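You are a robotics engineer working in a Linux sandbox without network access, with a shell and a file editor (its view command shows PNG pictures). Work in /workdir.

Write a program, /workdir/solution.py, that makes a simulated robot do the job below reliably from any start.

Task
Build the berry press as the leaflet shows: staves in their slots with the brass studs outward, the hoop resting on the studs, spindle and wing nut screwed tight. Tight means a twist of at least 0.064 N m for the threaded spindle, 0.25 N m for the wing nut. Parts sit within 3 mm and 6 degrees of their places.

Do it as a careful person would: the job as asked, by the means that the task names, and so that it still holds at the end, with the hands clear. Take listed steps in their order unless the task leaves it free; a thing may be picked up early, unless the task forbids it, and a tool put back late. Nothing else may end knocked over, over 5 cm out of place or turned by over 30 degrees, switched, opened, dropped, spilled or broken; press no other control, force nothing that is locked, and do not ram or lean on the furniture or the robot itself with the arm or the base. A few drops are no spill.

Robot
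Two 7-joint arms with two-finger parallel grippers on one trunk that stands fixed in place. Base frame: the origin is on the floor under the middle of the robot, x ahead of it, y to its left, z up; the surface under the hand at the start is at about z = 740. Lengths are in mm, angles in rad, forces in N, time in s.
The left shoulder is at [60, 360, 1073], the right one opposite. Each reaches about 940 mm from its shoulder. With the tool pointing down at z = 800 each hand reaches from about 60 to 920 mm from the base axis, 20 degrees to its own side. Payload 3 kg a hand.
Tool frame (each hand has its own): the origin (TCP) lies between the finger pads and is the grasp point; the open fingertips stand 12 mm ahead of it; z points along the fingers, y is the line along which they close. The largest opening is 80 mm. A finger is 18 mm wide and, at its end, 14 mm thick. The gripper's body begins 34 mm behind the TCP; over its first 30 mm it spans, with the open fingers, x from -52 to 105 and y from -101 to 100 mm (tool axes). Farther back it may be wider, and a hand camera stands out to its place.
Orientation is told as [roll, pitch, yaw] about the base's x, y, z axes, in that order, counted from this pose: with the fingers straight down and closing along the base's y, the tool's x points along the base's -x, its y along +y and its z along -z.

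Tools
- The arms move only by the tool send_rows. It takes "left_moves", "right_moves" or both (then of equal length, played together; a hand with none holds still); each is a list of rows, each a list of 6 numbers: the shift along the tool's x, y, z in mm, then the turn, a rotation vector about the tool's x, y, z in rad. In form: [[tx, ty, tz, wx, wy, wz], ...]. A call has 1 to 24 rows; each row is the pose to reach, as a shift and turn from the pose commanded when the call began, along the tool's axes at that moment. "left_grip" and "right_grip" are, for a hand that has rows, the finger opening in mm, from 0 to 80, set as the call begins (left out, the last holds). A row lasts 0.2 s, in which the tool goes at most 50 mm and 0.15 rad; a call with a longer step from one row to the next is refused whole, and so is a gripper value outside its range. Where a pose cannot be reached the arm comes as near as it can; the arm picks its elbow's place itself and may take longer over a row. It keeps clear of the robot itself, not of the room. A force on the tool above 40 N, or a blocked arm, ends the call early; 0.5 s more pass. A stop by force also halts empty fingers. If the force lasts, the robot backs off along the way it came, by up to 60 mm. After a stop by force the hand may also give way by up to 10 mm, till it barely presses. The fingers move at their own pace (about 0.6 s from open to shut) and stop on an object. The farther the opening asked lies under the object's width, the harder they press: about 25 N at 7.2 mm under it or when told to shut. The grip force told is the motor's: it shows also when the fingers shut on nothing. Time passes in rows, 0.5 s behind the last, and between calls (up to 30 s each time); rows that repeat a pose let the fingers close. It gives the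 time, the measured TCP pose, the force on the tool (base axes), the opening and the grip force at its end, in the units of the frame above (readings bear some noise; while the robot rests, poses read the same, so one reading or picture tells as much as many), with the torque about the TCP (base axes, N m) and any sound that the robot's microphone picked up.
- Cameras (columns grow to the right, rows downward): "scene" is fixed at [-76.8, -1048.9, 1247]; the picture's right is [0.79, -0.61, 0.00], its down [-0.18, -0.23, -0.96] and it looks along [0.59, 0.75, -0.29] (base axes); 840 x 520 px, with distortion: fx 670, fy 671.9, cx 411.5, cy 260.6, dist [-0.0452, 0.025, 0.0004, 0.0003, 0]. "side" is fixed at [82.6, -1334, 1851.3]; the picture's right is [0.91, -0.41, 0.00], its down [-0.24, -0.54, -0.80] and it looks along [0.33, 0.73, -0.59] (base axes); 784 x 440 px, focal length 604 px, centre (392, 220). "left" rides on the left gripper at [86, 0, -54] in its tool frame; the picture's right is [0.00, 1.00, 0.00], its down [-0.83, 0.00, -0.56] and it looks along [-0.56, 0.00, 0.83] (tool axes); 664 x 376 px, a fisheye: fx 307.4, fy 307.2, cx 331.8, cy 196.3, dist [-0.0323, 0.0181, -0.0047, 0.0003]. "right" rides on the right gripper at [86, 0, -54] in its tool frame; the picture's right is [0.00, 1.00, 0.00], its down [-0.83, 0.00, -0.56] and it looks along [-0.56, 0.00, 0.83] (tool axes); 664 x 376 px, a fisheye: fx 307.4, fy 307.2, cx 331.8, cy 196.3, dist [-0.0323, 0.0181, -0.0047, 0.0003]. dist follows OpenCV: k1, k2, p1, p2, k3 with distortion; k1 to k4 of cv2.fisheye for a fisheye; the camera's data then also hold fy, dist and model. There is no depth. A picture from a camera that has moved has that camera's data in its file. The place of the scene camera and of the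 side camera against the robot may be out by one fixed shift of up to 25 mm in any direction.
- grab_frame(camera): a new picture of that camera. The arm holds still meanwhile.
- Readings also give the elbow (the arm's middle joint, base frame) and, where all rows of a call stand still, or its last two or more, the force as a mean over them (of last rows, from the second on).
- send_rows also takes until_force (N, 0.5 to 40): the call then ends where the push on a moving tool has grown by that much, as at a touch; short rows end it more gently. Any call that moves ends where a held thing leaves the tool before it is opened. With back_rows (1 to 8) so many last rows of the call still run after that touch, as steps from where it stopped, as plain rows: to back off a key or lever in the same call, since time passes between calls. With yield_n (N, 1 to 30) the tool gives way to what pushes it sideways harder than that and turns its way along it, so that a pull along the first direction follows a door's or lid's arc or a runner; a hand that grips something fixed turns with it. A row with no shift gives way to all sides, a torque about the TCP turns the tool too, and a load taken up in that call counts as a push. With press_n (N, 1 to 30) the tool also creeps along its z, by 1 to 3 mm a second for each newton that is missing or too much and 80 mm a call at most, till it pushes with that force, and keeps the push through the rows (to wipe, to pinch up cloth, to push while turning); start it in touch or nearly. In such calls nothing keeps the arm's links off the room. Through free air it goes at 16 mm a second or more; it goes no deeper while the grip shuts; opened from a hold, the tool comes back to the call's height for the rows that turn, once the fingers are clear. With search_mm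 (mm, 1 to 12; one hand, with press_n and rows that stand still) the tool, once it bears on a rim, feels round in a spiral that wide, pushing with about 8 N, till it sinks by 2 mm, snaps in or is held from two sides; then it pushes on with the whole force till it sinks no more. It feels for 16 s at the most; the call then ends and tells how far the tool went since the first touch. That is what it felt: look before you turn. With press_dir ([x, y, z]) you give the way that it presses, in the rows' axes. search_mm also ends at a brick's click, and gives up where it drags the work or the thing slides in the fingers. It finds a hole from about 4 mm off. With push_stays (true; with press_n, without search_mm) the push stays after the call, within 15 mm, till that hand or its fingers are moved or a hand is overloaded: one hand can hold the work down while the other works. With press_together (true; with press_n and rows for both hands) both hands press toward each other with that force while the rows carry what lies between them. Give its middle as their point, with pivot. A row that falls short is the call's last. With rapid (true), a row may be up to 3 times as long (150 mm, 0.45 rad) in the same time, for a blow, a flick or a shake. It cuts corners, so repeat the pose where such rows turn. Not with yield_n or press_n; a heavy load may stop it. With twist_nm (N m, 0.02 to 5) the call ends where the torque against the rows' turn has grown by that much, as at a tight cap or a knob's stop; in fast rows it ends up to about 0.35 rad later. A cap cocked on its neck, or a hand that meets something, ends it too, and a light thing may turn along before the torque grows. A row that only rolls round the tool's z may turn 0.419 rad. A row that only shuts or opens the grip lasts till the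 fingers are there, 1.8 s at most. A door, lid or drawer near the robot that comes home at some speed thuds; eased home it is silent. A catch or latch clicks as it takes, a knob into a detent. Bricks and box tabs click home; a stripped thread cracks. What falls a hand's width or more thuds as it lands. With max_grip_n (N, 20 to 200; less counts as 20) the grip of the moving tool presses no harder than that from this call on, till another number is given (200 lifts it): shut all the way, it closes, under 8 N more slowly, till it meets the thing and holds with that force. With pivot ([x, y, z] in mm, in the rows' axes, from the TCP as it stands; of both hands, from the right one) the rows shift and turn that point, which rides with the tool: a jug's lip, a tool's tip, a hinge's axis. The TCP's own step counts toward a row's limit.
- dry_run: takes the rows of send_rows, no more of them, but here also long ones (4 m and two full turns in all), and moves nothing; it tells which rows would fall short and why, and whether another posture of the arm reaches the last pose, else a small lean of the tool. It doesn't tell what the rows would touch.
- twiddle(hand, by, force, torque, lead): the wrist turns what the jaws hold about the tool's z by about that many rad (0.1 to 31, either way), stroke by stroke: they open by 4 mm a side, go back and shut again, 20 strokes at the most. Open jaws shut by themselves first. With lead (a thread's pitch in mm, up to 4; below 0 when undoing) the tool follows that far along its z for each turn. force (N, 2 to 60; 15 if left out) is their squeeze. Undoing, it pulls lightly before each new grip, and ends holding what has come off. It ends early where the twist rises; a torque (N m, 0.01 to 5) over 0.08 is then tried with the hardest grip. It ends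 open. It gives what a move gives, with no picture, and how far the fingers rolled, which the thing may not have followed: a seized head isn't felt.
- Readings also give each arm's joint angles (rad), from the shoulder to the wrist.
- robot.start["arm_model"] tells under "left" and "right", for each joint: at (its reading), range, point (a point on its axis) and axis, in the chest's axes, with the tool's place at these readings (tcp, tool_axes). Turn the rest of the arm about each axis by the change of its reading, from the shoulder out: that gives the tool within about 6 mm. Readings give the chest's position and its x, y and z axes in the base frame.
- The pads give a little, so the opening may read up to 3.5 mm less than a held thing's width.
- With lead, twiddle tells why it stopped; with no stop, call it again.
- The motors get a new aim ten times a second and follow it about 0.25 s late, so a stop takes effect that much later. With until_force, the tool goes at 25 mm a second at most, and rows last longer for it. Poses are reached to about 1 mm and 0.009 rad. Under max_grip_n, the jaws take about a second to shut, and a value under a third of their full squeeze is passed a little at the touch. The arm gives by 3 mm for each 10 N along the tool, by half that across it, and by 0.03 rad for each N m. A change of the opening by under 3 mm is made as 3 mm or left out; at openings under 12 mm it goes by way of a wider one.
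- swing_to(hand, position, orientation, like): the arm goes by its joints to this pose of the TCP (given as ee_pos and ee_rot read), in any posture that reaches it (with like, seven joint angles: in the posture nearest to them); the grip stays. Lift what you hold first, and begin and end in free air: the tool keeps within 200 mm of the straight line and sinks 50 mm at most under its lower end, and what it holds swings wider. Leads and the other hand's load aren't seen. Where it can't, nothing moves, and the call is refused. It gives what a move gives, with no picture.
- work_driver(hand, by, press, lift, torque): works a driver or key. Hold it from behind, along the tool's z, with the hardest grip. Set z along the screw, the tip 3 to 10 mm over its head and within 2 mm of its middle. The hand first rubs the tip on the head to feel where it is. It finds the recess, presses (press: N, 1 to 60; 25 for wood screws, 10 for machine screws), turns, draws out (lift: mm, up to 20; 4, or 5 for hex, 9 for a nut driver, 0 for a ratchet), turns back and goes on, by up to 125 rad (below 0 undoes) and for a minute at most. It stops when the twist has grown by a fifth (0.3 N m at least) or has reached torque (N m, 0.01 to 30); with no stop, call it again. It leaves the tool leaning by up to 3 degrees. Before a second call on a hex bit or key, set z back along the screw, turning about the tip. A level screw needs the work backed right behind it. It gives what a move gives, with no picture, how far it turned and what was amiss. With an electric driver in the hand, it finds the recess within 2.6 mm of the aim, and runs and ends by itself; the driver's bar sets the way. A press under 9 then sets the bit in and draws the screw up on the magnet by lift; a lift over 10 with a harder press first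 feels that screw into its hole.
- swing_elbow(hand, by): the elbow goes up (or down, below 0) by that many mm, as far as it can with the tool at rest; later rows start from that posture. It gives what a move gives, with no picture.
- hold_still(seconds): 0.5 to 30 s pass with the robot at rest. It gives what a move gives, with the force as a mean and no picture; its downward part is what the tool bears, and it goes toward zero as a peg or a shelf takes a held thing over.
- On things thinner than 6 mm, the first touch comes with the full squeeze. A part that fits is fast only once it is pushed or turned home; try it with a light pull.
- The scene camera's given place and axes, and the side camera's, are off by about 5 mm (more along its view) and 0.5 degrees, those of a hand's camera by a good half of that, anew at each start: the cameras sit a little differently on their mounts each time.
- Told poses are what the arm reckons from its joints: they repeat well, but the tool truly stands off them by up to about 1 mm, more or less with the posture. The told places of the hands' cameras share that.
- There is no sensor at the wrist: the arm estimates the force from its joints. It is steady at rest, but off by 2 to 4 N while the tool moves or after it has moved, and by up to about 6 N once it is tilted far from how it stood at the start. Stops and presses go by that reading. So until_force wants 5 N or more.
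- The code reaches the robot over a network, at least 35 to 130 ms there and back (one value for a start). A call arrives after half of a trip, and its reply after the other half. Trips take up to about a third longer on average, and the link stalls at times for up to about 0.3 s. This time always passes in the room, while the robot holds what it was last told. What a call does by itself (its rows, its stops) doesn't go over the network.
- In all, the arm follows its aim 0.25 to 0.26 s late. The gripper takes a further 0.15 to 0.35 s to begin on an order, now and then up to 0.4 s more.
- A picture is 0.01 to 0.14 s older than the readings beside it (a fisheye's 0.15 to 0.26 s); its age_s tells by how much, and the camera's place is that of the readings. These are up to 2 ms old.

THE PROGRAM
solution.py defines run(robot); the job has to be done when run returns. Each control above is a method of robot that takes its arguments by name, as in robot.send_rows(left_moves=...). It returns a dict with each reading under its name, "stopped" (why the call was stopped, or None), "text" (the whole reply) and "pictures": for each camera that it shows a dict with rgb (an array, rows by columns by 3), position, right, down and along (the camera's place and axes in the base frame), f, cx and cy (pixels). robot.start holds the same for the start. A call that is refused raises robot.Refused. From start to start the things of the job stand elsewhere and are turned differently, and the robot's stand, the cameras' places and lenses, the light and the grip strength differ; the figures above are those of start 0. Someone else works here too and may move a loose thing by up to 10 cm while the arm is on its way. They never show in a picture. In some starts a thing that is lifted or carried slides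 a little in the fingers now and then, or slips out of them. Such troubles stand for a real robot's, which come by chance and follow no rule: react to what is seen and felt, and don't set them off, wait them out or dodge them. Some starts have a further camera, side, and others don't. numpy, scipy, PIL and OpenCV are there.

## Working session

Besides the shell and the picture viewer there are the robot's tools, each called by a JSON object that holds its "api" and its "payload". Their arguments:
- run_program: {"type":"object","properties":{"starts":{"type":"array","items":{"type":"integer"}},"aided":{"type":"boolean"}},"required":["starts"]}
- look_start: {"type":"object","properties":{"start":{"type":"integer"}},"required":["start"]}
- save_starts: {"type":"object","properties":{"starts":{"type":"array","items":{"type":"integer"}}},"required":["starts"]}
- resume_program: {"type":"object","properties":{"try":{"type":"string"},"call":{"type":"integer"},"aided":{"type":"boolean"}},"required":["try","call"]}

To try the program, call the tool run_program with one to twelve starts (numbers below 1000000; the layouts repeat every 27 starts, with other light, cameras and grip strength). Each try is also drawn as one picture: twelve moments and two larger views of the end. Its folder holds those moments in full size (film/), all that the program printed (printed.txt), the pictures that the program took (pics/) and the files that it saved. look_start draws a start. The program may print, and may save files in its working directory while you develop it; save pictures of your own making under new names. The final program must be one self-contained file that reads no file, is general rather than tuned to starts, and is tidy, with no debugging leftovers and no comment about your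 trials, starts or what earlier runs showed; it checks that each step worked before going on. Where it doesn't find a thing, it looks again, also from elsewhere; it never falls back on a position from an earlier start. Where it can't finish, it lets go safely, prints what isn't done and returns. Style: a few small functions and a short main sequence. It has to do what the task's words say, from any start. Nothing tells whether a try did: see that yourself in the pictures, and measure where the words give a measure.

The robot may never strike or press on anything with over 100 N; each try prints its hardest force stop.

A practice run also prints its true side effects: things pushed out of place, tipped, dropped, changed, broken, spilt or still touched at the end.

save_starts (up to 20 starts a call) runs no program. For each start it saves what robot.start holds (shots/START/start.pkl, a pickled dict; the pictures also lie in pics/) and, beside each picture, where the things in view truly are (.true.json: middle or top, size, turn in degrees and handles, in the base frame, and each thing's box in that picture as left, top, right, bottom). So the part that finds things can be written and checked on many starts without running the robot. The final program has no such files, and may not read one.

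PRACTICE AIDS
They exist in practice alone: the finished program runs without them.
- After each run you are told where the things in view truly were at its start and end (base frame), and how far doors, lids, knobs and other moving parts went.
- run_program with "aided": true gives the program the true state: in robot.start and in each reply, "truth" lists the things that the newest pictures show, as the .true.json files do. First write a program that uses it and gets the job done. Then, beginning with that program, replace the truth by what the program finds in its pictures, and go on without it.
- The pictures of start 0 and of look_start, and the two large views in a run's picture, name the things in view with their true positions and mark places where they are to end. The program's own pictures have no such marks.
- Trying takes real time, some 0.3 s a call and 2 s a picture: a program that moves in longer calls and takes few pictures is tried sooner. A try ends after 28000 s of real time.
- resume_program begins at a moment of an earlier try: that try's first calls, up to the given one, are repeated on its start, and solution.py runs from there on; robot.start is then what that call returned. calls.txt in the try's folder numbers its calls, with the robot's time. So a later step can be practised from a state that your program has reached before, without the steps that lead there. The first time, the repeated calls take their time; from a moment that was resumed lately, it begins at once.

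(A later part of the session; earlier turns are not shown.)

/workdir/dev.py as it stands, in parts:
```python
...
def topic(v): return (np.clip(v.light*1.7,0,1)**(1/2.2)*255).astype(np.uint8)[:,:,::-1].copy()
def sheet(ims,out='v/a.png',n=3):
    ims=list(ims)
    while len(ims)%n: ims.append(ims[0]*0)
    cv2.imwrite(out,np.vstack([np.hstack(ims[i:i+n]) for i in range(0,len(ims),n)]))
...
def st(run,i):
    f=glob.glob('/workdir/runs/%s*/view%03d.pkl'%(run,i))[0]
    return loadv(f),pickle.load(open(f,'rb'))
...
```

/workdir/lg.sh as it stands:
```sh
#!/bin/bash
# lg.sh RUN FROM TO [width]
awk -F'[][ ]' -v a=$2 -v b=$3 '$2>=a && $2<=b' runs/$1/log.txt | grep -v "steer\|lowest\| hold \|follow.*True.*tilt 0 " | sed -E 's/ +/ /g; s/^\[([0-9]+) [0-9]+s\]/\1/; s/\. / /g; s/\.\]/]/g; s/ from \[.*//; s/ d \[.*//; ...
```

{"api": "run_program", "payload": {"starts": [262,268,271,272,274,275,276,277,278,279,280,281]}}

```text
start 262: the program ran to its end; ended at 1491 s after 669 calls; force stops 0; side effects: none; picture: runs/047_start262/film.png
truly, at the start (base frame, mm): berry press pan middle [790.0, 34.0, 767.0], turned -90.0 degrees; oak stave middle [605.0, 404.0, 800.0], turned -89.0 degrees; oak stave middle [606.0, 352.0, 800.0], turned -89.0 degrees; oak stave middle [606.0, 300.0, 800.0], turned -89.0 degrees; oak stave middle [607.0, 248.0, 800.0], turned -89.0 degrees; oak stave middle [608.0, 196.0, 800.0], turned -89.0 degrees; oak stave middle [665.0, 405.0, 800.0], turned -89.0 degrees; oak stave middle [666.0, 353.0, 800.0], turned -89.0 degrees; oak stave middle [666.0, 301.0, 800.0], turned -89.0 degrees; oak stave middle [667.0, 249.0, 800.0], turned -89.0 degrees; oak stave middle [668.0, 197.0, 800.0], turned -89.0 degrees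; steel hoop middle [792.0, 304.0, 758.0], turned -89.0 degrees; strainer disc middle [917.0, -140.0, 757.0], turned -92.0 degrees; return spring middle [762.0, -108.0, 778.0], turned 93.0 degrees; pressure plate middle [581.0, -96.0, 764.0], turned 33.0 degrees; dark spacer middle [837.0, -244.0, 758.0], turned -89.0 degrees
truly, at the end (base frame, mm): berry press pan middle [621.0, 50.0, 767.0], turned -91.0 degrees; oak stave middle [669.0, 5.0, 824.0], turned 35.0 degrees; oak stave middle [638.0, 104.0, 824.0], turned 179.0 degrees; oak stave middle [638.0, 234.0, 759.0], turned 3.0 degrees; oak stave middle [690.0, 66.0, 824.0], turned 108.0 degrees; oak stave middle [636.0, -5.0, 824.0], turned -1.0 degrees; oak stave middle [584.0, 33.0, 824.0], turned -73.0 degrees; oak stave middle [689.0, 32.0, 824.0], turned 71.0 degrees; oak stave middle [670.0, 94.0, 824.0], turned 143.0 degrees; oak stave middle [605.0, 94.0, 824.0], turned -145.0 degrees; oak stave middle [604.0, 6.0, 824.0], turned -37.0 degrees; steel hoop middle [792.0, 304.0, 758.0], turned -89.0 degrees; strainer disc middle [637.0, 49.0, 785.0], turned -149.0 degrees; return spring middle [636.0, 50.0, 824.0], turned 67.0 degrees; pressure plate middle [581.0, -96.0, 764.0], turned 33.0 degrees; dark spacer middle [837.0, -244.0, 758.0], turned -89.0 degrees
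Not finished: the stave is nowhere to be seen. Still to fit: 1 x stave, 1 x hoop, 1 x pressure plate, 2 x spacer, 1 x washer, 1 x wing nut

start 268: the program ran to its end; ended at 1264 s after 710 calls; force stops 0; side effects: none; picture: runs/047_start268/film.png
truly, at the start (base frame, mm): berry press pan middle [825.0, -92.0, 767.0], turned -93.0 degrees; oak stave middle [613.0, 266.0, 800.0], turned -91.0 degrees; oak stave middle [613.0, 214.0, 800.0], turned -91.0 degrees; oak stave middle [612.0, 162.0, 800.0], turned -91.0 degrees; oak stave middle [612.0, 110.0, 800.0], turned -91.0 degrees; oak stave middle [611.0, 58.0, 800.0], turned -91.0 degrees; oak stave middle [673.0, 265.0, 800.0], turned -91.0 degrees; oak stave middle [673.0, 213.0, 800.0], turned -91.0 degrees; oak stave middle [672.0, 161.0, 800.0], turned -91.0 degrees; oak stave middle [672.0, 109.0, 800.0], turned -91.0 degrees; oak stave middle [671.0, 57.0, 800.0], turned -91.0 degrees; steel hoop middle [798.0, 160.0, 758.0], turned -91.0 degrees; strainer disc middle [829.0, -285.0, 761.0], turned -91.0 degrees; return spring middle [602.0, -420.0, 778.0], turned 125.0 degrees; pressure plate middle [650.0, -221.0, 764.0], turned 95.0 degrees; dark spacer middle [828.0, -388.0, 758.0], turned -91.0 degrees
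truly, at the end (base frame, mm): berry press pan middle [607.0, -70.0, 767.0], turned -92.0 degrees; oak stave middle [571.0, -52.0, 824.0], turned -110.0 degrees; oak stave middle [625.0, -16.0, 824.0], turned 178.0 degrees; oak stave middle [653.0, -116.0, 824.0], turned 34.0 degrees; oak stave middle [588.0, -114.0, 824.0], turned -38.0 degrees; oak stave middle [674.0, -89.0, 824.0], turned 70.0 degrees; oak stave middle [656.0, -27.0, 824.0], turned 142.0 degrees; oak stave middle [592.0, -25.0, 824.0], turned -146.0 degrees; oak stave middle [675.0, -55.0, 824.0], turned 106.0 degrees; oak stave middle [621.0, -125.0, 824.0], turned -2.0 degrees; oak stave middle [569.0, -85.0, 824.0], turned -74.0 degrees; steel hoop middle [622.0, -70.0, 860.0], turned -91.0 degrees; strainer disc middle [623.0, -71.0, 785.0], turned -89.0 degrees; return spring middle [623.0, -71.0, 824.0], turned 134.0 degrees; pressure plate middle [622.0, -71.0, 867.0], turned 87.0 degrees; dark spacer middle [623.0, -71.0, 906.0], turned -87.0 degrees

start 271: the program ran to its end; ended at 1308 s after 696 calls; force stops 0; side effects: none; picture: runs/047_start271/film.png
truly, at the start (base frame, mm): berry press pan middle [822.0, 50.0, 767.0], turned 77.0 degrees; oak stave middle [607.0, 420.0, 800.0], turned -91.0 degrees; oak stave middle [607.0, 368.0, 800.0], turned -91.0 degrees; oak stave middle [606.0, 316.0, 800.0], turned -91.0 degrees; oak stave middle [605.0, 264.0, 800.0], turned -91.0 degrees; oak stave middle [605.0, 212.0, 800.0], turned -91.0 degrees; oak stave middle [667.0, 419.0, 800.0], turned -91.0 degrees; oak stave middle [667.0, 367.0, 800.0], turned -91.0 degrees; oak stave middle [666.0, 315.0, 800.0], turned -91.0 degrees; oak stave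 middle [665.0, 263.0, 800.0], turned -91.0 degrees; oak stave middle [665.0, 211.0, 800.0], turned -91.0 degrees; steel hoop middle [792.0, 314.0, 758.0], turned -91.0 degrees; strainer disc middle [822.0, -131.0, 761.0], turned -91.0 degrees; return spring middle [622.0, -240.0, 778.0], turned -104.0 degrees; pressure plate middle [702.0, -132.0, 765.0], turned -91.0 degrees; dark spacer middle [821.0, -234.0, 758.0], turned -91.0 degrees
truly, at the end (base frame, mm): berry press pan middle [632.0, 53.0, 767.0], turned 80.0 degrees; oak stave middle [592.0, 105.0, 824.0], turned -154.0 degrees; oak stave middle [562.0, 48.0, 824.0], turned -82.0 degrees; oak stave middle [665.0, 30.0, 824.0], turned 62.0 degrees; oak stave middle [607.0, 1.0, 824.0], turned -10.0 degrees; oak stave middle [577.0, 17.0, 824.0], turned -46.0 degrees; oak stave middle [671.0, 63.0, 824.0], turned 98.0 degrees; oak stave middle [626.0, 110.0, 824.0], turned 170.0 degrees; oak stave middle [568.0, 81.0, 824.0], turned -118.0 degrees; oak stave middle [641.0, 6.0, 824.0], turned 26.0 degrees; oak stave middle [656.0, 94.0, 824.0], turned 134.0 degrees; steel hoop middle [616.0, 57.0, 860.0], turned -100.0 degrees; strainer disc middle [617.0, 55.0, 785.0], turned -100.0 degrees; return spring middle [616.0, 56.0, 824.0], turned -127.0 degrees; pressure plate middle [616.0, 55.0, 867.0], turned -34.0 degrees; dark spacer middle [617.0, 55.0, 906.0], turned -83.0 degrees

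start 272: the program ran to its end; ended at 1262 s after 661 calls; force stops 0; side effects: none; picture: runs/047_start272/film.png
truly, at the start (base frame, mm): berry press pan middle [844.0, 11.0, 767.0], turned 91.0 degrees; oak stave middle [613.0, 365.0, 800.0], turned -89.0 degrees; oak stave middle [614.0, 313.0, 800.0], turned -89.0 degrees; oak stave middle [615.0, 261.0, 800.0], turned -89.0 degrees; oak stave middle [616.0, 209.0, 800.0], turned -89.0 degrees; oak stave middle [618.0, 157.0, 800.0], turned -89.0 degrees; oak stave middle [673.0, 366.0, 800.0], turned -89.0 degrees; oak stave middle [674.0, 314.0, 800.0], turned -89.0 degrees; oak stave middle [675.0, 262.0, 800.0], turned -89.0 degrees; oak stave middle [676.0, 210.0, 800.0], turned -89.0 degrees; oak stave middle [678.0, 158.0, 800.0], turned -89.0 degrees; steel hoop middle [801.0, 265.0, 758.0], turned -89.0 degrees; strainer disc middle [834.0, -149.0, 761.0], turned 4.0 degrees; return spring middle [737.0, -446.0, 751.0], turned 180.0 degrees; pressure plate middle [727.0, -184.0, 765.0], turned -89.0 degrees; dark spacer middle [798.0, -426.0, 753.0], turned 124.0 degrees
truly, at the end (base frame, mm): berry press pan middle [649.0, 32.0, 767.0], turned 91.0 degrees; oak stave middle [600.0, 75.0, 824.0], turned -143.0 degrees; oak stave middle [581.0, 14.0, 824.0], turned -71.0 degrees; oak stave middle [685.0, 15.0, 824.0], turned 73.0 degrees; oak stave middle [601.0, -14.0, 824.0], turned -36.0 degrees; oak stave middle [633.0, -24.0, 824.0], turned 1.0 degrees; oak stave middle [685.0, 49.0, 824.0], turned 109.0 degrees; oak stave middle [632.0, 86.0, 824.0], turned -179.0 degrees; oak stave middle [581.0, 47.0, 824.0], turned -107.0 degrees; oak stave middle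 [665.0, 76.0, 824.0], turned 145.0 degrees; oak stave middle [666.0, -13.0, 824.0], turned 37.0 degrees; steel hoop middle [633.0, 32.0, 860.0], turned -89.0 degrees; strainer disc middle [633.0, 32.0, 785.0], turned -24.0 degrees; return spring middle [633.0, 30.0, 824.0], turned 22.0 degrees; pressure plate middle [633.0, 30.0, 867.0], turned -23.0 degrees; dark spacer middle [633.0, 30.0, 906.0], turned 156.0 degrees

start 274: the program ran to its end; ended at 1255 s after 662 calls; force stops 0; side effects: none; picture: runs/047_start274/film.png
truly, at the start (base frame, mm): berry press pan middle [791.0, 60.0, 767.0], turned -90.0 degrees; oak stave middle [650.0, 420.0, 800.0], turned -91.0 degrees; oak stave middle [649.0, 368.0, 800.0], turned -91.0 degrees; oak stave middle [648.0, 316.0, 800.0], turned -91.0 degrees; oak stave middle [648.0, 264.0, 800.0], turned -91.0 degrees; oak stave middle [647.0, 212.0, 800.0], turned -91.0 degrees; oak stave middle [710.0, 419.0, 800.0], turned -91.0 degrees; oak stave middle [709.0, 367.0, 800.0], turned -91.0 degrees; oak stave middle [708.0, 315.0, 800.0], turned -91.0 degrees; oak stave middle [708.0, 263.0, 800.0], turned -91.0 degrees; oak stave middle [707.0, 211.0, 800.0], turned -91.0 degrees; steel hoop middle [834.0, 314.0, 758.0], turned -91.0 degrees; strainer disc middle [850.0, -99.0, 761.0], turned 13.0 degrees; return spring middle [657.0, -173.0, 778.0], turned -95.0 degrees; pressure plate middle [744.0, -132.0, 765.0], turned -91.0 degrees; dark spacer middle [862.0, -235.0, 758.0], turned -91.0 degrees
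truly, at the end (base frame, mm): berry press pan middle [642.0, 54.0, 767.0], turned -89.0 degrees; oak stave middle [711.0, 38.0, 824.0], turned 73.0 degrees; oak stave middle [627.0, 9.0, 824.0], turned -35.0 degrees; oak stave middle [691.0, 10.0, 824.0], turned 37.0 degrees; oak stave middle [710.0, 72.0, 824.0], turned 109.0 degrees; oak stave middle [659.0, -1.0, 824.0], turned 1.0 degrees; oak stave middle [606.0, 37.0, 824.0], turned -71.0 degrees; oak stave middle [690.0, 99.0, 824.0], turned 145.0 degrees; oak stave middle [625.0, 98.0, 824.0], turned -143.0 degrees; oak stave middle [657.0, 109.0, 824.0], turned -179.0 degrees; oak stave middle [605.0, 70.0, 824.0], turned -107.0 degrees; steel hoop middle [657.0, 55.0, 860.0], turned -88.0 degrees; strainer disc middle [658.0, 53.0, 785.0], turned -10.0 degrees; return spring middle [658.0, 54.0, 824.0], turned -114.0 degrees; pressure plate middle [659.0, 53.0, 867.0], turned -22.0 degrees; dark spacer middle [658.0, 53.0, 906.0], turned -1.0 degrees

start 275: the program ran to its end; ended at 1663 s after 710 calls; force stops 0; side effects: bp stave2 on the floor; picture: runs/047_start275/film.png
truly, at the start (base frame, mm): berry press pan middle [812.0, -104.0, 767.0], turned -99.0 degrees; oak stave middle [607.0, 262.0, 800.0], turned -89.0 degrees; oak stave middle [608.0, 210.0, 800.0], turned -89.0 degrees; oak stave middle [609.0, 158.0, 800.0], turned -89.0 degrees; oak stave middle [611.0, 106.0, 800.0], turned -89.0 degrees; oak stave middle [612.0, 54.0, 800.0], turned -89.0 degrees; oak stave middle [667.0, 264.0, 800.0], turned -89.0 degrees; oak stave middle [668.0, 212.0, 800.0], turned -89.0 degrees; oak stave middle [669.0, 160.0, 800.0], turned -89.0 degrees; oak stave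 middle [670.0, 108.0, 800.0], turned -89.0 degrees; oak stave middle [672.0, 56.0, 800.0], turned -89.0 degrees; steel hoop middle [795.0, 163.0, 758.0], turned -89.0 degrees; strainer disc middle [841.0, -281.0, 761.0], turned -89.0 degrees; return spring middle [640.0, -260.0, 778.0], turned -42.0 degrees; pressure plate middle [721.0, -286.0, 765.0], turned -89.0 degrees; dark spacer middle [843.0, -384.0, 758.0], turned -89.0 degrees
truly, at the end (base frame, mm): berry press pan middle [608.0, -72.0, 767.0], turned -101.0 degrees; oak stave middle [634.0, -20.0, 824.0], turned 170.0 degrees; oak stave middle [678.0, -67.0, 824.0], turned 97.0 degrees; oak stave middle [652.0, 41.0, 9.0], turned -9.0 degrees; oak stave middle [648.0, -124.0, 824.0], turned 25.0 degrees; oak stave middle [672.0, -101.0, 824.0], turned 61.0 degrees; oak stave middle [664.0, -37.0, 824.0], turned 133.0 degrees; oak stave middle [600.0, -25.0, 824.0], turned -155.0 degrees; oak stave middle [584.0, -113.0, 824.0], turned -47.0 degrees; oak stave middle [614.0, -129.0, 824.0], turned -11.0 degrees; oak stave middle [569.0, -82.0, 824.0], turned -83.0 degrees; steel hoop middle [795.0, 163.0, 758.0], turned -89.0 degrees; strainer disc middle [624.0, -75.0, 785.0], turned -102.0 degrees; return spring middle [623.0, -76.0, 824.0], turned -78.0 degrees; pressure plate middle [721.0, -286.0, 765.0], turned -89.0 degrees; dark spacer middle [843.0, -384.0, 758.0], turned -89.0 degrees
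Not finished: the stave is nowhere to be seen. Still to fit: 1 x stave, 1 x hoop, 1 x pressure plate, 2 x spacer, 1 x washer, 1 x wing nut

start 276: the program ran to its end; ended at 1286 s after 668 calls; force stops 0; side effects: none; picture: runs/047_start276/film.png
truly, at the start (base frame, mm): berry press pan middle [841.0, 0.0, 767.0], turned -88.0 degrees; oak stave middle [639.0, 364.0, 800.0], turned -92.0 degrees; oak stave middle [637.0, 312.0, 800.0], turned -92.0 degrees; oak stave middle [636.0, 260.0, 800.0], turned -92.0 degrees; oak stave middle [634.0, 208.0, 800.0], turned -92.0 degrees; oak stave middle [633.0, 156.0, 800.0], turned -92.0 degrees; oak stave middle [699.0, 362.0, 800.0], turned -92.0 degrees; oak stave middle [697.0, 310.0, 800.0], turned -92.0 degrees; oak stave middle [696.0, 258.0, 800.0], turned -92.0 degrees; oak stave middle [694.0, 206.0, 800.0], turned -92.0 degrees; oak stave middle [693.0, 154.0, 800.0], turned -92.0 degrees; steel hoop middle [822.0, 254.0, 758.0], turned -92.0 degrees; strainer disc middle [844.0, -191.0, 761.0], turned -92.0 degrees; return spring middle [559.0, -368.0, 751.0], turned 86.0 degrees; pressure plate middle [724.0, -190.0, 765.0], turned -92.0 degrees; dark spacer middle [841.0, -294.0, 758.0], turned -92.0 degrees
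truly, at the end (base frame, mm): berry press pan middle [626.0, 26.0, 767.0], turned -89.0 degrees; oak stave middle [610.0, -19.0, 824.0], turned -34.0 degrees; oak stave middle [675.0, -17.0, 824.0], turned 37.0 degrees; oak stave middle [693.0, 44.0, 824.0], turned 109.0 degrees; oak stave middle [643.0, -29.0, 824.0], turned 2.0 degrees; oak stave middle [590.0, 8.0, 824.0], turned -70.0 degrees; oak stave middle [673.0, 71.0, 824.0], turned 145.0 degrees; oak stave middle [608.0, 70.0, 824.0], turned -143.0 degrees; oak stave middle [640.0, 81.0, 824.0], turned -179.0 degrees; oak stave middle [589.0, 42.0, 824.0], turned -107.0 degrees; oak stave middle [694.0, 10.0, 824.0], turned 73.0 degrees; steel hoop middle [641.0, 27.0, 860.0], turned -88.0 degrees; strainer disc middle [642.0, 26.0, 785.0], turned -89.0 degrees; return spring middle [642.0, 25.0, 824.0], turned -89.0 degrees; pressure plate middle [642.0, 26.0, 867.0], turned -22.0 degrees; dark spacer middle [642.0, 26.0, 906.0], turned -73.0 degrees

start 277: the program ran to its end; ended at 1340 s after 738 calls; force stops 0; side effects: none; picture: runs/047_start277/film.png
truly, at the start (base frame, mm): berry press pan middle [833.0, -36.0, 767.0], turned -92.0 degrees; oak stave middle [629.0, 321.0, 800.0], turned -90.0 degrees; oak stave middle [629.0, 269.0, 800.0], turned -90.0 degrees; oak stave middle [629.0, 217.0, 800.0], turned -90.0 degrees; oak stave middle [628.0, 165.0, 800.0], turned -90.0 degrees; oak stave middle [628.0, 113.0, 800.0], turned -90.0 degrees; oak stave middle [689.0, 320.0, 800.0], turned -90.0 degrees; oak stave middle [689.0, 268.0, 800.0], turned -90.0 degrees; oak stave middle [689.0, 216.0, 800.0], turned -90.0 degrees; oak stave middle [688.0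, 164.0, 800.0], turned -90.0 degrees; oak stave middle [688.0, 112.0, 800.0], turned -90.0 degrees; steel hoop middle [815.0, 215.0, 758.0], turned -90.0 degrees; strainer disc middle [919.0, -242.0, 758.0], turned 92.0 degrees; return spring middle [674.0, -492.0, 751.0], turned -177.0 degrees; pressure plate middle [689.0, -202.0, 765.0], turned 84.0 degrees; dark spacer middle [838.0, -474.0, 753.0], turned -117.0 degrees
truly, at the end (base frame, mm): berry press pan middle [623.0, -17.0, 767.0], turned -93.0 degrees; oak stave middle [605.0, -61.0, 824.0], turned -39.0 degrees; oak stave middle [692.0, -3.0, 824.0], turned 105.0 degrees; oak stave middle [669.0, -64.0, 824.0], turned 33.0 degrees; oak stave middle [691.0, -37.0, 824.0], turned 69.0 degrees; oak stave middle [636.0, -72.0, 824.0], turned -3.0 degrees; oak stave middle [673.0, 25.0, 824.0], turned 141.0 degrees; oak stave middle [609.0, 28.0, 824.0], turned -147.0 degrees; oak stave middle [641.0, 37.0, 824.0], turned 178.0 degrees; oak stave middle [587.0, 2.0, 824.0], turned -111.0 degrees; oak stave middle [586.0, -32.0, 824.0], turned -75.0 degrees; steel hoop middle [639.0, -17.0, 860.0], turned -92.0 degrees; strainer disc middle [639.0, -19.0, 785.0], turned 42.0 degrees; return spring middle [640.0, -18.0, 824.0], turned 14.0 degrees; pressure plate middle [639.0, -17.0, 867.0], turned 170.0 degrees; dark spacer middle [640.0, -18.0, 906.0], turned -161.0 degrees

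start 278: the program ran to its end; ended at 1213 s after 643 calls; force stops 1, the hardest at 40 N; side effects: none; picture: runs/047_start278/film.png
truly, at the start (base frame, mm): berry press pan middle [809.0, -155.0, 767.0], turned -88.0 degrees; oak stave middle [654.0, 227.0, 800.0], turned -93.0 degrees; oak stave middle [651.0, 175.0, 800.0], turned -93.0 degrees; oak stave middle [648.0, 123.0, 800.0], turned -93.0 degrees; oak stave middle [645.0, 71.0, 800.0], turned -93.0 degrees; oak stave middle [643.0, 19.0, 800.0], turned -93.0 degrees; oak stave middle [714.0, 224.0, 800.0], turned -93.0 degrees; oak stave middle [711.0, 172.0, 800.0], turned -93.0 degrees; oak stave middle [708.0, 120.0, 800.0], turned -93.0 degrees; oak stave middle [705.0, 68.0, 800.0], turned -93.0 degrees; oak stave middle [703.0, 16.0, 800.0], turned -93.0 degrees; steel hoop middle [834.0, 113.0, 758.0], turned -93.0 degrees; strainer disc middle [897.0, -312.0, 761.0], turned 2.0 degrees; return spring middle [633.0, -403.0, 778.0], turned -46.0 degrees; pressure plate middle [725.0, -329.0, 765.0], turned -93.0 degrees; dark spacer middle [839.0, -436.0, 758.0], turned -93.0 degrees
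truly, at the end (base frame, mm): berry press pan middle [631.0, -111.0, 767.0], turned -94.0 degrees; oak stave middle [618.0, -66.0, 824.0], turned -148.0 degrees; oak stave middle [700.0, -99.0, 824.0], turned 104.0 degrees; oak stave middle [676.0, -160.0, 824.0], turned 32.0 degrees; oak stave middle [611.0, -155.0, 824.0], turned -40.0 degrees; oak stave middle [697.0, -134.0, 824.0], turned 67.0 degrees; oak stave middle [682.0, -71.0, 824.0], turned 140.0 degrees; oak stave middle [651.0, -58.0, 824.0], turned 176.0 degrees; oak stave middle [596.0, -92.0, 824.0], turned -112.0 degrees; oak stave middle [642.0, -167.0, 824.0], turned -4.0 degrees; oak stave middle [593.0, -126.0, 824.0], turned -76.0 degrees; steel hoop middle [647.0, -112.0, 860.0], turned -94.0 degrees; strainer disc middle [647.0, -113.0, 785.0], turned -25.0 degrees; return spring middle [647.0, -112.0, 824.0], turned -55.0 degrees; pressure plate middle [646.0, -113.0, 867.0], turned -29.0 degrees; dark spacer middle [647.0, -113.0, 890.0], turned -79.0 degrees

start 279: the program ran to its end; ended at 1269 s after 670 calls; force stops 0; side effects: none; picture: runs/047_start279/film.png
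truly, at the start (base frame, mm): berry press pan middle [812.0, -47.0, 767.0], turned -93.0 degrees; oak stave middle [614.0, 314.0, 800.0], turned -90.0 degrees; oak stave middle [614.0, 262.0, 800.0], turned -90.0 degrees; oak stave middle [614.0, 210.0, 800.0], turned -90.0 degrees; oak stave middle [615.0, 158.0, 800.0], turned -90.0 degrees; oak stave middle [615.0, 106.0, 800.0], turned -90.0 degrees; oak stave middle [674.0, 314.0, 800.0], turned -90.0 degrees; oak stave middle [674.0, 262.0, 800.0], turned -90.0 degrees; oak stave middle [674.0, 210.0, 800.0], turned -90.0 degrees; oak stave middle [675.0, 158.0, 800.0], turned -90.0 degrees; oak stave middle [675.0, 106.0, 800.0], turned -90.0 degrees; steel hoop middle [800.0, 211.0, 758.0], turned -90.0 degrees; strainer disc middle [824.0, -210.0, 761.0], turned 102.0 degrees; return spring middle [740.0, -459.0, 778.0], turned -123.0 degrees; pressure plate middle [604.0, -214.0, 765.0], turned 179.0 degrees; dark spacer middle [839.0, -337.0, 758.0], turned -90.0 degrees
truly, at the end (base frame, mm): berry press pan middle [612.0, -24.0, 767.0], turned -93.0 degrees; oak stave middle [630.0, 31.0, 824.0], turned 177.0 degrees; oak stave middle [576.0, -5.0, 824.0], turned -111.0 degrees; oak stave middle [594.0, -67.0, 824.0], turned -38.0 degrees; oak stave middle [679.0, -44.0, 824.0], turned 69.0 degrees; oak stave middle [626.0, -79.0, 824.0], turned -2.0 degrees; oak stave middle [662.0, 19.0, 824.0], turned 141.0 degrees; oak stave middle [598.0, 22.0, 824.0], turned -147.0 degrees; oak stave middle [681.0, -10.0, 824.0], turned 105.0 degrees; oak stave middle [659.0, -70.0, 824.0], turned 33.0 degrees; oak stave middle [575.0, -39.0, 824.0], turned -75.0 degrees; steel hoop middle [628.0,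 -23.0, 860.0], turned -92.0 degrees; strainer disc middle [628.0, -24.0, 785.0], turned 97.0 degrees; return spring middle [628.0, -25.0, 824.0], turned -122.0 degrees; pressure plate middle [628.0, -25.0, 867.0], turned -116.0 degrees; dark spacer middle [629.0, -25.0, 906.0], turned -77.0 degrees

start 280: the program ran to its end; ended at 1271 s after 675 calls; force stops 0; side effects: none; picture: runs/047_start280/film.png
truly, at the start (base frame, mm): berry press pan middle [818.0, -47.0, 767.0], turned -89.0 degrees; oak stave middle [664.0, 340.0, 800.0], turned -93.0 degrees; oak stave middle [661.0, 288.0, 800.0], turned -93.0 degrees; oak stave middle [658.0, 236.0, 800.0], turned -93.0 degrees; oak stave middle [655.0, 184.0, 800.0], turned -93.0 degrees; oak stave middle [653.0, 132.0, 800.0], turned -93.0 degrees; oak stave middle [724.0, 337.0, 800.0], turned -93.0 degrees; oak stave middle [721.0, 285.0, 800.0], turned -93.0 degrees; oak stave middle [718.0, 233.0, 800.0], turned -93.0 degrees; oak stave middle [715.0, 181.0, 800.0], turned -93.0 degrees; oak stave middle [712.0, 129.0, 800.0], turned -93.0 degrees; steel hoop middle [844.0, 226.0, 758.0], turned -93.0 degrees; strainer disc middle [855.0, -220.0, 761.0], turned -93.0 degrees; return spring middle [635.0, -324.0, 778.0], turned -108.0 degrees; pressure plate middle [735.0, -216.0, 765.0], turned -93.0 degrees; dark spacer middle [849.0, -323.0, 758.0], turned -93.0 degrees
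truly, at the end (base frame, mm): berry press pan middle [641.0, -1.0, 767.0], turned -96.0 degrees; oak stave middle [694.0, 38.0, 824.0], turned 138.0 degrees; oak stave middle [620.0, -44.0, 824.0], turned -41.0 degrees; oak stave middle [684.0, -50.0, 824.0], turned 30.0 degrees; oak stave middle [707.0, -25.0, 824.0], turned 66.0 degrees; oak stave middle [651.0, -57.0, 824.0], turned -5.0 degrees; oak stave middle [603.0, -15.0, 824.0], turned -78.0 degrees; oak stave middle [629.0, 45.0, 824.0], turned -149.0 degrees; oak stave middle [711.0, 9.0, 824.0], turned 102.0 degrees; oak stave middle [662.0, 52.0, 824.0], turned 174.0 degrees; oak stave middle [606.0, 19.0, 824.0], turned -113.0 degrees; steel hoop middle [656.0, -2.0, 860.0], turned -95.0 degrees; strainer disc middle [658.0, -2.0, 785.0], turned -92.0 degrees; return spring middle [657.0, -3.0, 824.0], turned -129.0 degrees; pressure plate middle [657.0, -3.0, 867.0], turned -29.0 degrees; dark spacer middle [657.0, -3.0, 906.0], turned -41.0 degrees

start 281: the program ran to its end; ended at 1295 s after 660 calls; force stops 0; side effects: none; picture: runs/047_start281/film.png
truly, at the start (base frame, mm): berry press pan middle [832.0, -51.0, 767.0], turned -100.0 degrees; oak stave middle [622.0, 316.0, 800.0], turned -91.0 degrees; oak stave middle [621.0, 264.0, 800.0], turned -91.0 degrees; oak stave middle [621.0, 212.0, 800.0], turned -91.0 degrees; oak stave middle [620.0, 160.0, 800.0], turned -91.0 degrees; oak stave middle [619.0, 108.0, 800.0], turned -91.0 degrees; oak stave middle [682.0, 315.0, 800.0], turned -91.0 degrees; oak stave middle [681.0, 263.0, 800.0], turned -91.0 degrees; oak stave middle [681.0, 211.0, 800.0], turned -91.0 degrees; oak stave middle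 [680.0, 159.0, 800.0], turned -91.0 degrees; oak stave middle [679.0, 107.0, 800.0], turned -91.0 degrees; steel hoop middle [807.0, 209.0, 758.0], turned -91.0 degrees; strainer disc middle [881.0, -219.0, 761.0], turned -90.0 degrees; return spring middle [679.0, -500.0, 751.0], turned 0.0 degrees; pressure plate middle [653.0, -195.0, 765.0], turned -89.0 degrees; dark spacer middle [834.0, -340.0, 758.0], turned -91.0 degrees
truly, at the end (base frame, mm): berry press pan middle [616.0, -19.0, 767.0], turned -101.0 degrees; oak stave middle [686.0, -15.0, 824.0], turned 97.0 degrees; oak stave middle [642.0, 32.0, 824.0], turned 169.0 degrees; oak stave middle [583.0, 4.0, 824.0], turned -119.0 degrees; oak stave middle [591.0, -60.0, 824.0], turned -47.0 degrees; oak stave middle [679.0, -49.0, 824.0], turned 61.0 degrees; oak stave middle [577.0, -28.0, 824.0], turned -83.0 degrees; oak stave middle [672.0, 15.0, 824.0], turned 133.0 degrees; oak stave middle [608.0, 28.0, 824.0], turned -155.0 degrees; oak stave middle [654.0, -72.0, 824.0], turned 25.0 degrees; oak stave middle [620.0, -76.0, 824.0], turned -11.0 degrees; steel hoop middle [631.0, -22.0, 860.0], turned -102.0 degrees; strainer disc middle [631.0, -22.0, 785.0], turned -125.0 degrees; return spring middle [632.0, -23.0, 824.0], turned -168.0 degrees; pressure plate middle [631.0, -23.0, 867.0], turned -80.0 degrees; dark spacer middle [631.0, -21.0, 906.0], turned -50.0 degrees
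```

```bash
cd /workdir; N=14 python3 sm.py 047_start 2>&1 | cut -c1-170 | head -120
```

```text
## 047_start262 layout 19 parts 13 ['Not finished: the stave is nowhere to be seen. Still to fit:']
    35 CONFIRM v7 strainer disc True 0.63 0.69 [ 917 -140 758] axis [ 0.13 -0 0.99]
    47 CONFIRM v10 spring True 0.55 0.75 [ 763 -108 779] axis [0 0 1]
   stav 357 ! send l the held thing left the tool [606.0, 403.7, 981.4] [-0.2, 0.7, 0.2] 0.0 
   stav 370 CONFIRM v69 stave True 0.51 0.77 [604 404 801] axis [0.01 0 1 ]
   stav 418 ! send l the held thing left the tool [606.2, 353.0, 980.8] [-0.2, 1.3, -0.5] 0.0 
   stav 431 CONFIRM v80 stave True 0.49 0.75 [605 339 802] axis [ 0 -0.31 0.95]
   stav 475 SET DOWN [ 712.3 357.1
   stav 483 ! send l the held thing left the tool [606.8, 300.5, 980.7] [-0.4, 0.4, -0.7] 0.0 
   stav 496 CONFIRM v92 stave False 0.51 0.45 [548 374 764] axis [ 0.14 0.81 -0.57]
## 047_start268 layout 25 parts 19 []
   stra 113 ! send r the held thing left the tool [828.6, -287.0, 916.8] [1.8, 0.1, 1.5] 0.0 
   stra 126 CONFIRM v23 strainer disc True 0.73 0.84 [ 827 -287 761] axis [-0 -0 1]
   stav 408 ! send l the held thing left the tool [613.1, 266.5, 978.9] [-1.3, -1.0, 0.8] 0.0 
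   stav 421 CONFIRM v76 stave True 0.50 0.65 [603 266 800] axis [-0.2 0 0.98]
   spac 545 ! send r the held thing left the tool [735.7, -280.5, 924.4] [0.4, -1.2, 1.2] 0.0 
   spac 558 CONFIRM v100 spacer True 0.77 0.84 [ 734 -279 759] axis [0 0 1]
## 047_start271 layout 1 parts 19 []
   stav 422 SET DOWN [710.6 130.1 740.3
   pres 520 follow v92 pressure plate False 0.08/0.08 [ 703.2 -132 749.7]
   pres 532 CONFIRM v93 pressure plate True 0.74 0.85 [ 659 -177 765] axis [0 0 1]
## 047_start272 layout 2 parts 19 []
    34 CONFIRM v7 spring True 0.40 0.54 [ 736 -446 751] axis [ 0 1 -0]
    55 CONFIRM v12 hoop True 0.65 0.50 [802 265 757] axis [0 0 1]
## 047_start274 layout 4 parts 19 []
    44 CONFIRM v9 hoop True 0.67 0.51 [835 313 756] axis [ 0 -0 1]
   spac 523 ! send r the held thing left the tool [759.3, -88.0, 959.0] [2.0, 1.3, -0.8] 35.2 {'heard': 'thud'} 
   spac 536 CONFIRM v97 spacer True 0.76 0.86 [ 790 -133 757] axis [ 0 -0 1]
## 047_start275 layout 5 parts 13 ['Not finished: the stave is nowhere to be seen. Still to fit:']
   stav 380 ! send r the held thing left the tool [624.2, 112.9, 1041.7] [-0.5, -0.4, 2.4] 0.0 {'heard': 'thud'} 
   stav 394 CONFIRM v69 stave True 0.55 0.80 [599 71 762] axis [0.76 0.49 0.42]
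   stav 475 SET DOWN [712.1 214 747.7
   stav 505 INSPECT v92 False 0.81/0.25
   stav 520 CONFIRM v93 stave True 0.31 0.57 [587 -58 837] axis [ 0.35 -0.18 0.92]
   stav 537 SET DOWN [ 601.9 -268.3
   stav 541 follow v98 stave False 0.37 [ 603.3 -268.7 750.5]
   stav 554 CONFIRM v99 stave False 0.40 0.46 [ 554 -185 740] axis [ 0.13 0.82 -0.56]
## 047_start276 layout 6 parts 19 []
    34 CONFIRM v7 spring True 0.43 0.57 [ 558 -368 750] axis [ 1 -0.07 0 ]
## 047_start277 layout 7 parts 19 []
    34 CONFIRM v7 strainer disc True 0.60 0.62 [ 919 -243 757] axis [ 0.18 -0 0.98]
    46 CONFIRM v10 wing nut True 0.58 0.76 [ 608 -352 763] axis [0 0 1]
    58 CONFIRM v13 spring True 0.42 0.55 [ 673 -494 749] axis [-0.08 1 0 ]
   spac 578 follow v103 spacer False 0.04/0.08 [ 755.8 -337.9 749.2]
   spac 590 CONFIRM v104 spacer True 0.75 0.82 [ 800 -309 758] axis [0 0 1]
## 047_start278 layout 8 parts 19 []
   hoop 435 ! send l F passed its limit at 40 N (the readings are
## 047_start279 layout 9 parts 19 []
    34 CONFIRM v7 spring True 0.47 0.63 [ 739 -457 779] axis [-0 0 1]
   wing 590 SET DOWN [ 654.2 -382.4
## 047_start280 layout 10 parts 19 []
## 047_start281 layout 11 parts 19 []
    34 CONFIRM v7 spring True 0.39 0.52 [ 675 -499 751] axis [-0.15 0.99 0 ]
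```

```bash
cd /workdir && ./lg.sh 047_start262 405 700 140; echo; ./lg.sh 047_start275 372 600 140
```

```text
405 lowered True height 11.0
409 INSPECT v78 True 0.90/0.89
409 === (cpu 122 wall 1492)
409 plan left cost 7.8 at [610 352 751] lean 0.20>0.20
417 took, opening 24.1 off [ 0.5 0 -0.2 0 0.1 0 ]
418 ! send l the held thing left the tool [606.2, 353.0, 980.8] [-0.2, 1.3, -0.5] 0.0 
418 lowered True height 107.3
419 LOST
431 CONFIRM v80 True 0.49 0.75 [605 339 802] axis [ 0 -0.31 0.95]
435 follow v83 True 0.77 [609.5 354.1 753.6] tilt 18
435 plan left cost 7.4 at [612 248 750] lean 0.20>0.20
442 took, opening 24.1 off [-0 0 -0.1 0 -0.2 0 ]
455 lowered True height 11.2
459 INSPECT v88 True 0.93/0.82
459 === (cpu 132 wall 1611)
459 plan NONE
459 STOPOVERS 11 [712.3 357.1 750.1 0 0 1 ] cpu 3
459 plan left cost 10.0 at [610 354 754] lean 0.31>0.00
463 follow v89 True 0.83 [608.7 353.8 753.8] tilt 17
466 took, opening 9.4 off [ 0.7 -0 -0.3 0 -0.2 -0 ]
475 SET DOWN [ 712.3 357.1 750.1 -0 -0 -149 ]
475 plan left cost 6.2 at [611 301 750] lean 0.20>0.20
482 took, opening 24.1 off [-0 0 -0.8 0 -0.2 0 ]
483 ! send l the held thing left the tool [606.8, 300.5, 980.7] [-0.4, 0.4, -0.7] 0.0 
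483 lowered True height 107.8
484 LOST
496 OTHER WAY ROUND v92 0.37>0.45
496 CONFIRM v92 False 0.51 0.45 [548 374 764] axis [ 0.14 0.81 -0.57]
496 plan left cost 6.4 at [712 357 751] lean 0.20>0.20
503 took, opening 24.1 off [ 0.7 0 0.3 0 -0.1 0 ]
520 lowered True height 12.0
524 INSPECT v99 True 0.82/0.86
524 === (cpu 271 wall 1921)
529 search v100 0.37 0.61 [ 543 -115.8 745.3 -64.9 64.4 72.5]
543 OTHER WAY ROUND v101 0.40>0.44
543 CONFIRM v101 False 0.31 0.47 [550 14 749] axis [-0.25 0.8 0.55]
547 search v104 0.34 0.36 [ 837.1 9.6 748.4 -109 -29.5 114.8]
561 OTHER WAY ROUND v105 0.34>0.38
561 CONFIRM v105 False 0.24 0.38 [788 -71 739] axis [ 1 0.01 -0.03]
566 search v108 0.58 0.70 [533.7 296.2 766.6 -97.3 -5.9 -6.2]
578 OTHER WAY ROUND v109 0.45>0.47
578 CONFIRM v109 False 0.32 0.47 [496 336 841] axis [-0.03 -1 0.08]
582 search v112 0.37 0.86 [642.6 180.3 755.1 -66.4 63.5 74.1]
594 OTHER WAY ROUND v113 0.67>0.70
594 CONFIRM v113 False 0.44 0.44 [549 312 775] axis [ 0.11 0.6 -0.79]
599 search v116 0.51 0.53 [ 539.1 -388.2 752.3 -81.6 -8.6 -7.4]
611 OTHER WAY ROUND v117 0.34>0.44
611 CONFIRM v117 False 0.41 0.33 [ 496 -309 757] axis [ 0.08 0.96 -0.26]
619 search v121 0.43 0.67 [ 546.7 -201.6 760 -76.2 67.2 60.8]
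631 OTHER WAY ROUND v122 0.31>0.34
631 CONFIRM v122 False 0.24 0.34 [ 466 -234 870] axis [-0.19 -0.87 0.45]
640 search v126 0.48 0.59 [516.5 490 769.5 99.9 -3.8 4.7]
652 OTHER WAY ROUND v127 0.45>0.48
652 CONFIRM v127 False 0.36 0.37 [500 484 767] axis [ 0.31 0.75 -0.59]
656 search v130 0.36 0.60 [771.4 150.7 745.2 -0.9 83.7 1 ]
668 CONFIRM v131 False 0.34 0.39 [940 129 747] axis [0.67 0.13 0.73]

378 took, opening 24.3 off [ 0.9 0 -2.2 0 0.1 0 ]
380 ! send r the held thing left the tool [624.2, 112.9, 1041.7] [-0.5, -0.4, 2.4] 0.0 {'heard': 'thud'} 
380 lowered True height 171.6
381 LOST
394 OTHER WAY ROUND v69 0.33>0.34
394 CONFIRM v69 True 0.55 0.80 [599 71 762] axis [0.76 0.49 0.42]
398 plan right cost 8.7 at [614 210 748] lean 0.20>0.20
406 took, opening 23.9 off [-0.1 0 0.6 0 -0.2 0 ]
417 ! send r F touch [677.5, -67.8, 892.8] [1.2, 0.0, 0.4] 23.9 
422 ! send r F touch [678.3, -67.7, 892.8] [0.2, 0.1, -0.2] 23.9 
429 lowered True height 11.5
433 INSPECT v79 True 0.90/0.81
433 === (cpu 245 wall 1760)
433 plan left cost 6.1 at [612 263 748] lean 0.20>0.20
442 took, opening 23.9 off [-0.3 0 -0.4 -0 -0.2 0 ]
455 lowered True height 13.2
459 INSPECT v84 True 0.78/0.80
459 === (cpu 249 wall 1841)
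459 plan NONE
459 STOPOVERS 11 [712.1 214 747.7 0 0 1.2] cpu 3
459 plan left cost 11.8 at [559 47 745] lean 0.38>0.80
463 follow v85 True 0.84 [558.9 47 745.1] tilt 67
466 took, opening 24.3 off [-0.7 0 -1.3 0 -0 0 ]
473 ! send l F touch [711.3, 220.9, 836.9] [-0.3, -1.7, 0.8] 24.3 
475 SET DOWN [712.1 214 747.7 0 0 -88.8]
475 plan left cost 13.7 at [711 214 750] lean 0.01>0.00
483 took, opening 23.9 off [ 0.5 0 -0.4 0 -0.5 0 ]
498 lowered True height 18.9
502 OTHER WAY ROUND v91 0.35>0.55
505 OTHER WAY ROUND v92 0.25>0.27
505 INSPECT v92 False 0.81/0.25
520 CONFIRM v93 True 0.31 0.57 [587 -58 837] axis [ 0.35 -0.18 0.92]
520 plan NONE
520 STOPOVERS 1 [ 601.9 -268.3 747.7 0 0 1.2] cpu 3
520 plan right cost 19.6 at [573 -51 790] lean 0.40>0.80
524 follow v96 True 0.66 [574.2 -47.6 789.5] tilt 24
527 took, opening 24.3 off [ 0.2 -0 -0.5 0 0.3 0 ]
535 ! send r F touch [604.4, -268.1, 849.7] [1.2, 1.8, -0.6] 24.3 
537 ! send r [636.2, -267.2, 887.5] [1.7, 2.9, -1.5] 39.1 {'heard': 'thud, thud'} 
537 SET DOWN [ 601.9 -268.3 747.7 0 0 1.2]
537 plan right cost 8.0 at [ 603 -269 750] lean 0.20>0.20
538 ! send r [637.0, -267.6, 925.8] [2.1, 0.2, -0.2] 39.1 {'heard': 'thud'} 
541 follow v98 False 0.37 [ 603.3 -268.7 750.5] tilt 0
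554 CONFIRM v99 False 0.40 0.46 [ 554 -185 740] axis [ 0.13 0.82 -0.56]
554 plan NONE
558 search v102 0.44 0.49 [ 545.2 -333.1 750.2 -79.9 -5.2 -4.2]
570 CONFIRM v103 False 0.36 0.46 [ 528 -206 752] axis [ 0.25 0.79 -0.56]
574 search v106 0.42 0.42 [ 954.4 -358.6 737.6 0 0 90.3]
586 OTHER WAY ROUND v107 0.32>0.36
586 CONFIRM v107 False 0.49 0.44 [ 901 -308 819] axis [ 0.64 0.4 -0.66]
591 search v110 0.51 0.59 [551.3 166.9 747 -55.5 69.4 85.7]
```

```bash
cd /workdir && cat t54.py | head -30; cat > t90.py <<'EOF'
from dev import *
run=sys.argv[1]; ims=[]
for i in map(int,sys.argv[2:]):
    v,d=st(run,i); im=topic(v)[::-1,::-1].copy(); cv2.putText(im,str(i),(4,16),0,.5,(0,255,255),1); ims.append(im)
sheet(ims,n=2)
EOF
python3 t90.py 047_start262 92 93 94 112 113 114
```

```text
exec(open('dev.py').read())
def scene_v(run,i):
    v,d=st(run,i); sc=scene_of(run if glob.glob('/workdir/runs/%s*/state*.pkl'%run) else '043_start241'); sc.bench=d['bench']
    sc.things=[Thing(KINDS[n],p) for n,p,f in d['things']]; sc.pan=sc.things[0]; sc.fitted=[t for t,x in zip(sc.things,d['things']) if x[2]]
    return sc,v,d
```

View /workdir/v/a.png

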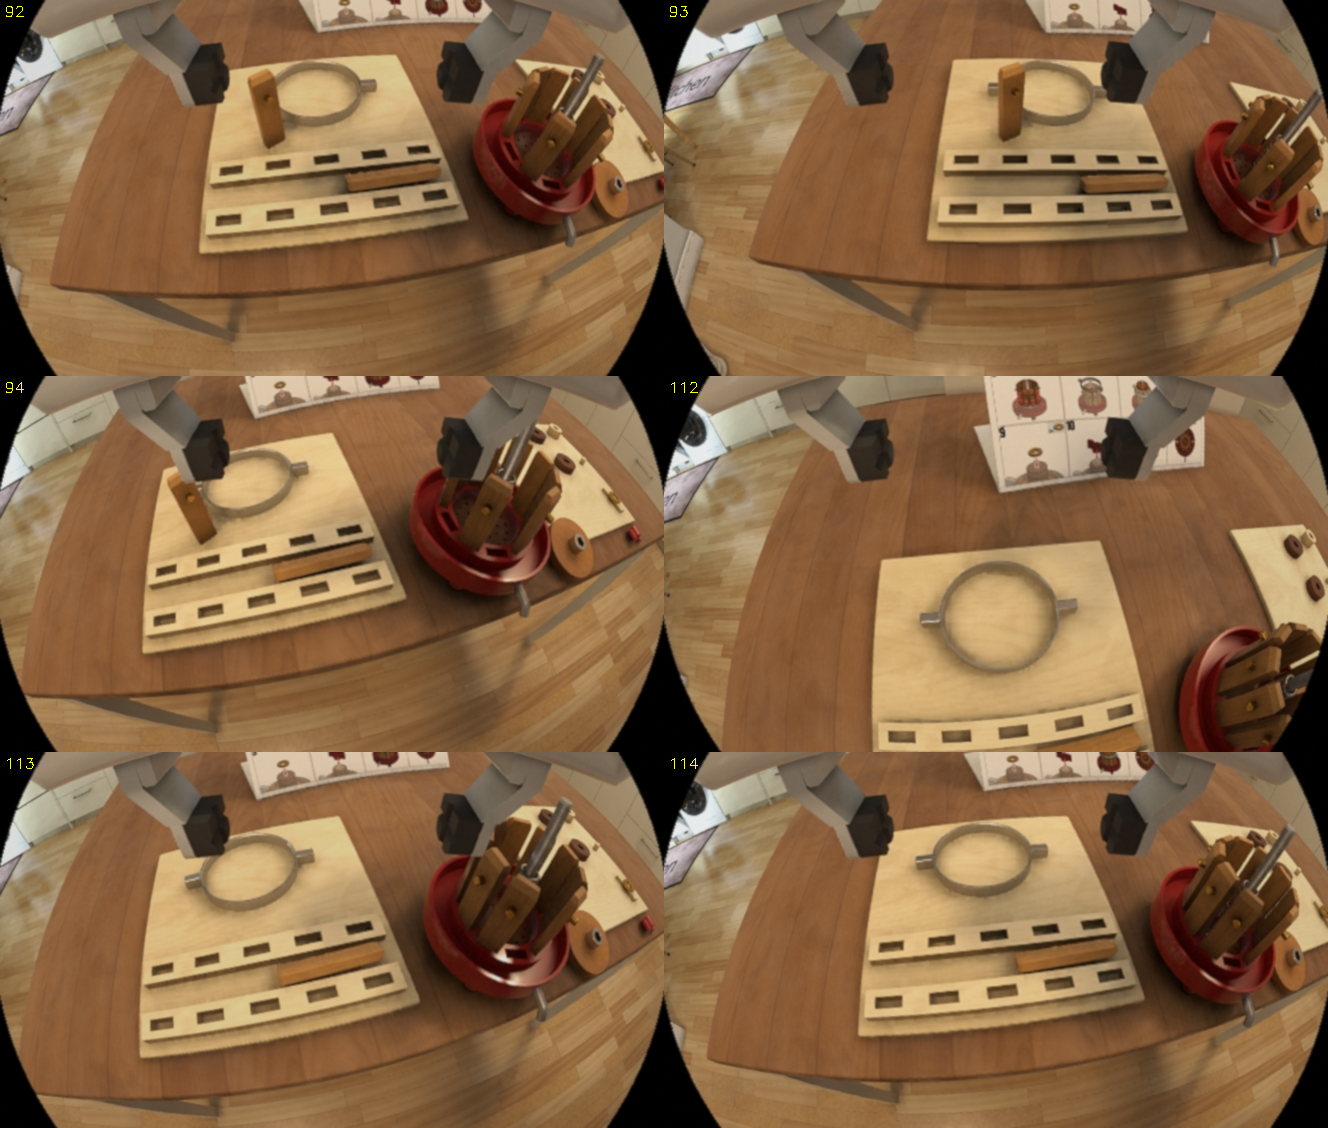

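```bash
cd /workdir && cat t74.py; echo ----; cat t67.py; python3 t90.py 047_start275 85 86 87 88 91 93 96 97
```

```text
# replays every logged confirm of some runs with the present code
from t54 import *
import re
L=[]
for f in sorted(sum([glob.glob('runs/%s*/log.txt'%r) for r in sys.argv[2:]],[])):
    for l in open(f):
        if m:=re.search(r'CONFIRM v(\d+) (.*?) (True|False) ([\d.]+) ([\d.]+) \[(.*?)\] axis \[(.*?)\] from \[(.*?)\]',l):
            if m[3]=='False' or float(m[4])*float(m[5])<.3: L.append((f.split('/')[1],int(m[1]),m[2],m[3],m[4],m[5],np.array(m[6].split(),float),np.array(m[8].split(),float)))
for run,i,name,ok,s,a,p,frm in L[int(sys.argv[1])::2]:
    sc,v,d=scene_v(run,i); th=[t for t in sc.things if t.kind.name==name and t.place is None]
    th=th[0]; it=iter([st(run,j)[0] for j in (i,i+1,i+2)]); sc.look_at=lambda *a:next(it)
    prev=[t.place for t in known(scene_v(run,i-1)[0].things) if t.kind.name==name and norm(middle_of(t.kind,t.place)-frm)<6]
    place=prev[0] if prev else pose(frm-th.kind.shape.middle)
    got=[]; g=Scene.confirm.__globals__; old=g['way_round']; g['way_round']=lambda *a:(got.append(old(*a)),got[-1])[1]
    t0=time.time(); r=sc.confirm(th,place); g['way_round']=old
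    tr=[t for t in d.get('truth') or [] if name.split()[-1] in t['name']]
    e=min([norm(middle_of(th.kind,th.place)-t['centre']) for t in tr],default=-1) if r else -1
    print(f'{run[:3]}_{run[9:]} v{i} {name[:6]} was {ok[0]} {s}/{a} now {str(r)[0]}',' '.join(f'{x.score:.2f}/{x.agreement:.2f}' for x in got),f'err {e:.0f}',(np.round(middle_of(th.kind,th.place)),round(th.place[2,2],2)) if r else '',flush=True)
----
import glob,re,collections,numpy as np
S=collections.defaultdict(list)
for f in sorted(glob.glob('runs/03[3-9]_*/log.txt')+glob.glob('runs/04*/log.txt')):
    run=f.split('/')[1]; part=None; best={}
    for l in open(f):
        if '===' in l: part=l.split('=== ')[1].split(' (')[0]
        if m:=re.search(r'follow v\d+ (.*?) True ([\d./]+) ',l): S['follow '+m[1]].append((max(map(float,m[2].split('/'))),run))
        if m:=re.search(r'INSPECT v\d+ (True) ([\d./]+)',l): S['inspect '+part].append((float(m[2].split('/')[-1]),run))
        if part is None and (m:=re.search(r'search v\d+ (.*?) ([\d.]+) ([\d.]+) \[',l)): best[m[1]]=(float(m[2]),float(m[3]))
        if part is None and (m:=re.search(r'CONFIRM v\d+ (.*?) True ([\d.]+) ([\d.]+)',l)): S['survey-confirm score '+m[1]].append((float(m[2]),run)); S['survey-confirm agr '+m[1]].append((float(m[3]),run)); best.pop(m[1],0)
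    for k,(s,a) in best.items(): S['search score '+k].append((s,run)); S['search agr '+k].append((a,run))
for k in sorted(S):
    v=sorted(S[k]); a=np.array([x for x,_ in v]); print(f'{k:36s} n={len(a):4d} med {np.median(a):.2f} p10 {np.percentile(a,10):.2f} low',[f'{x:.2f}@{r[:3]}_{r[9:]}' for x,r in v[:4]])
```

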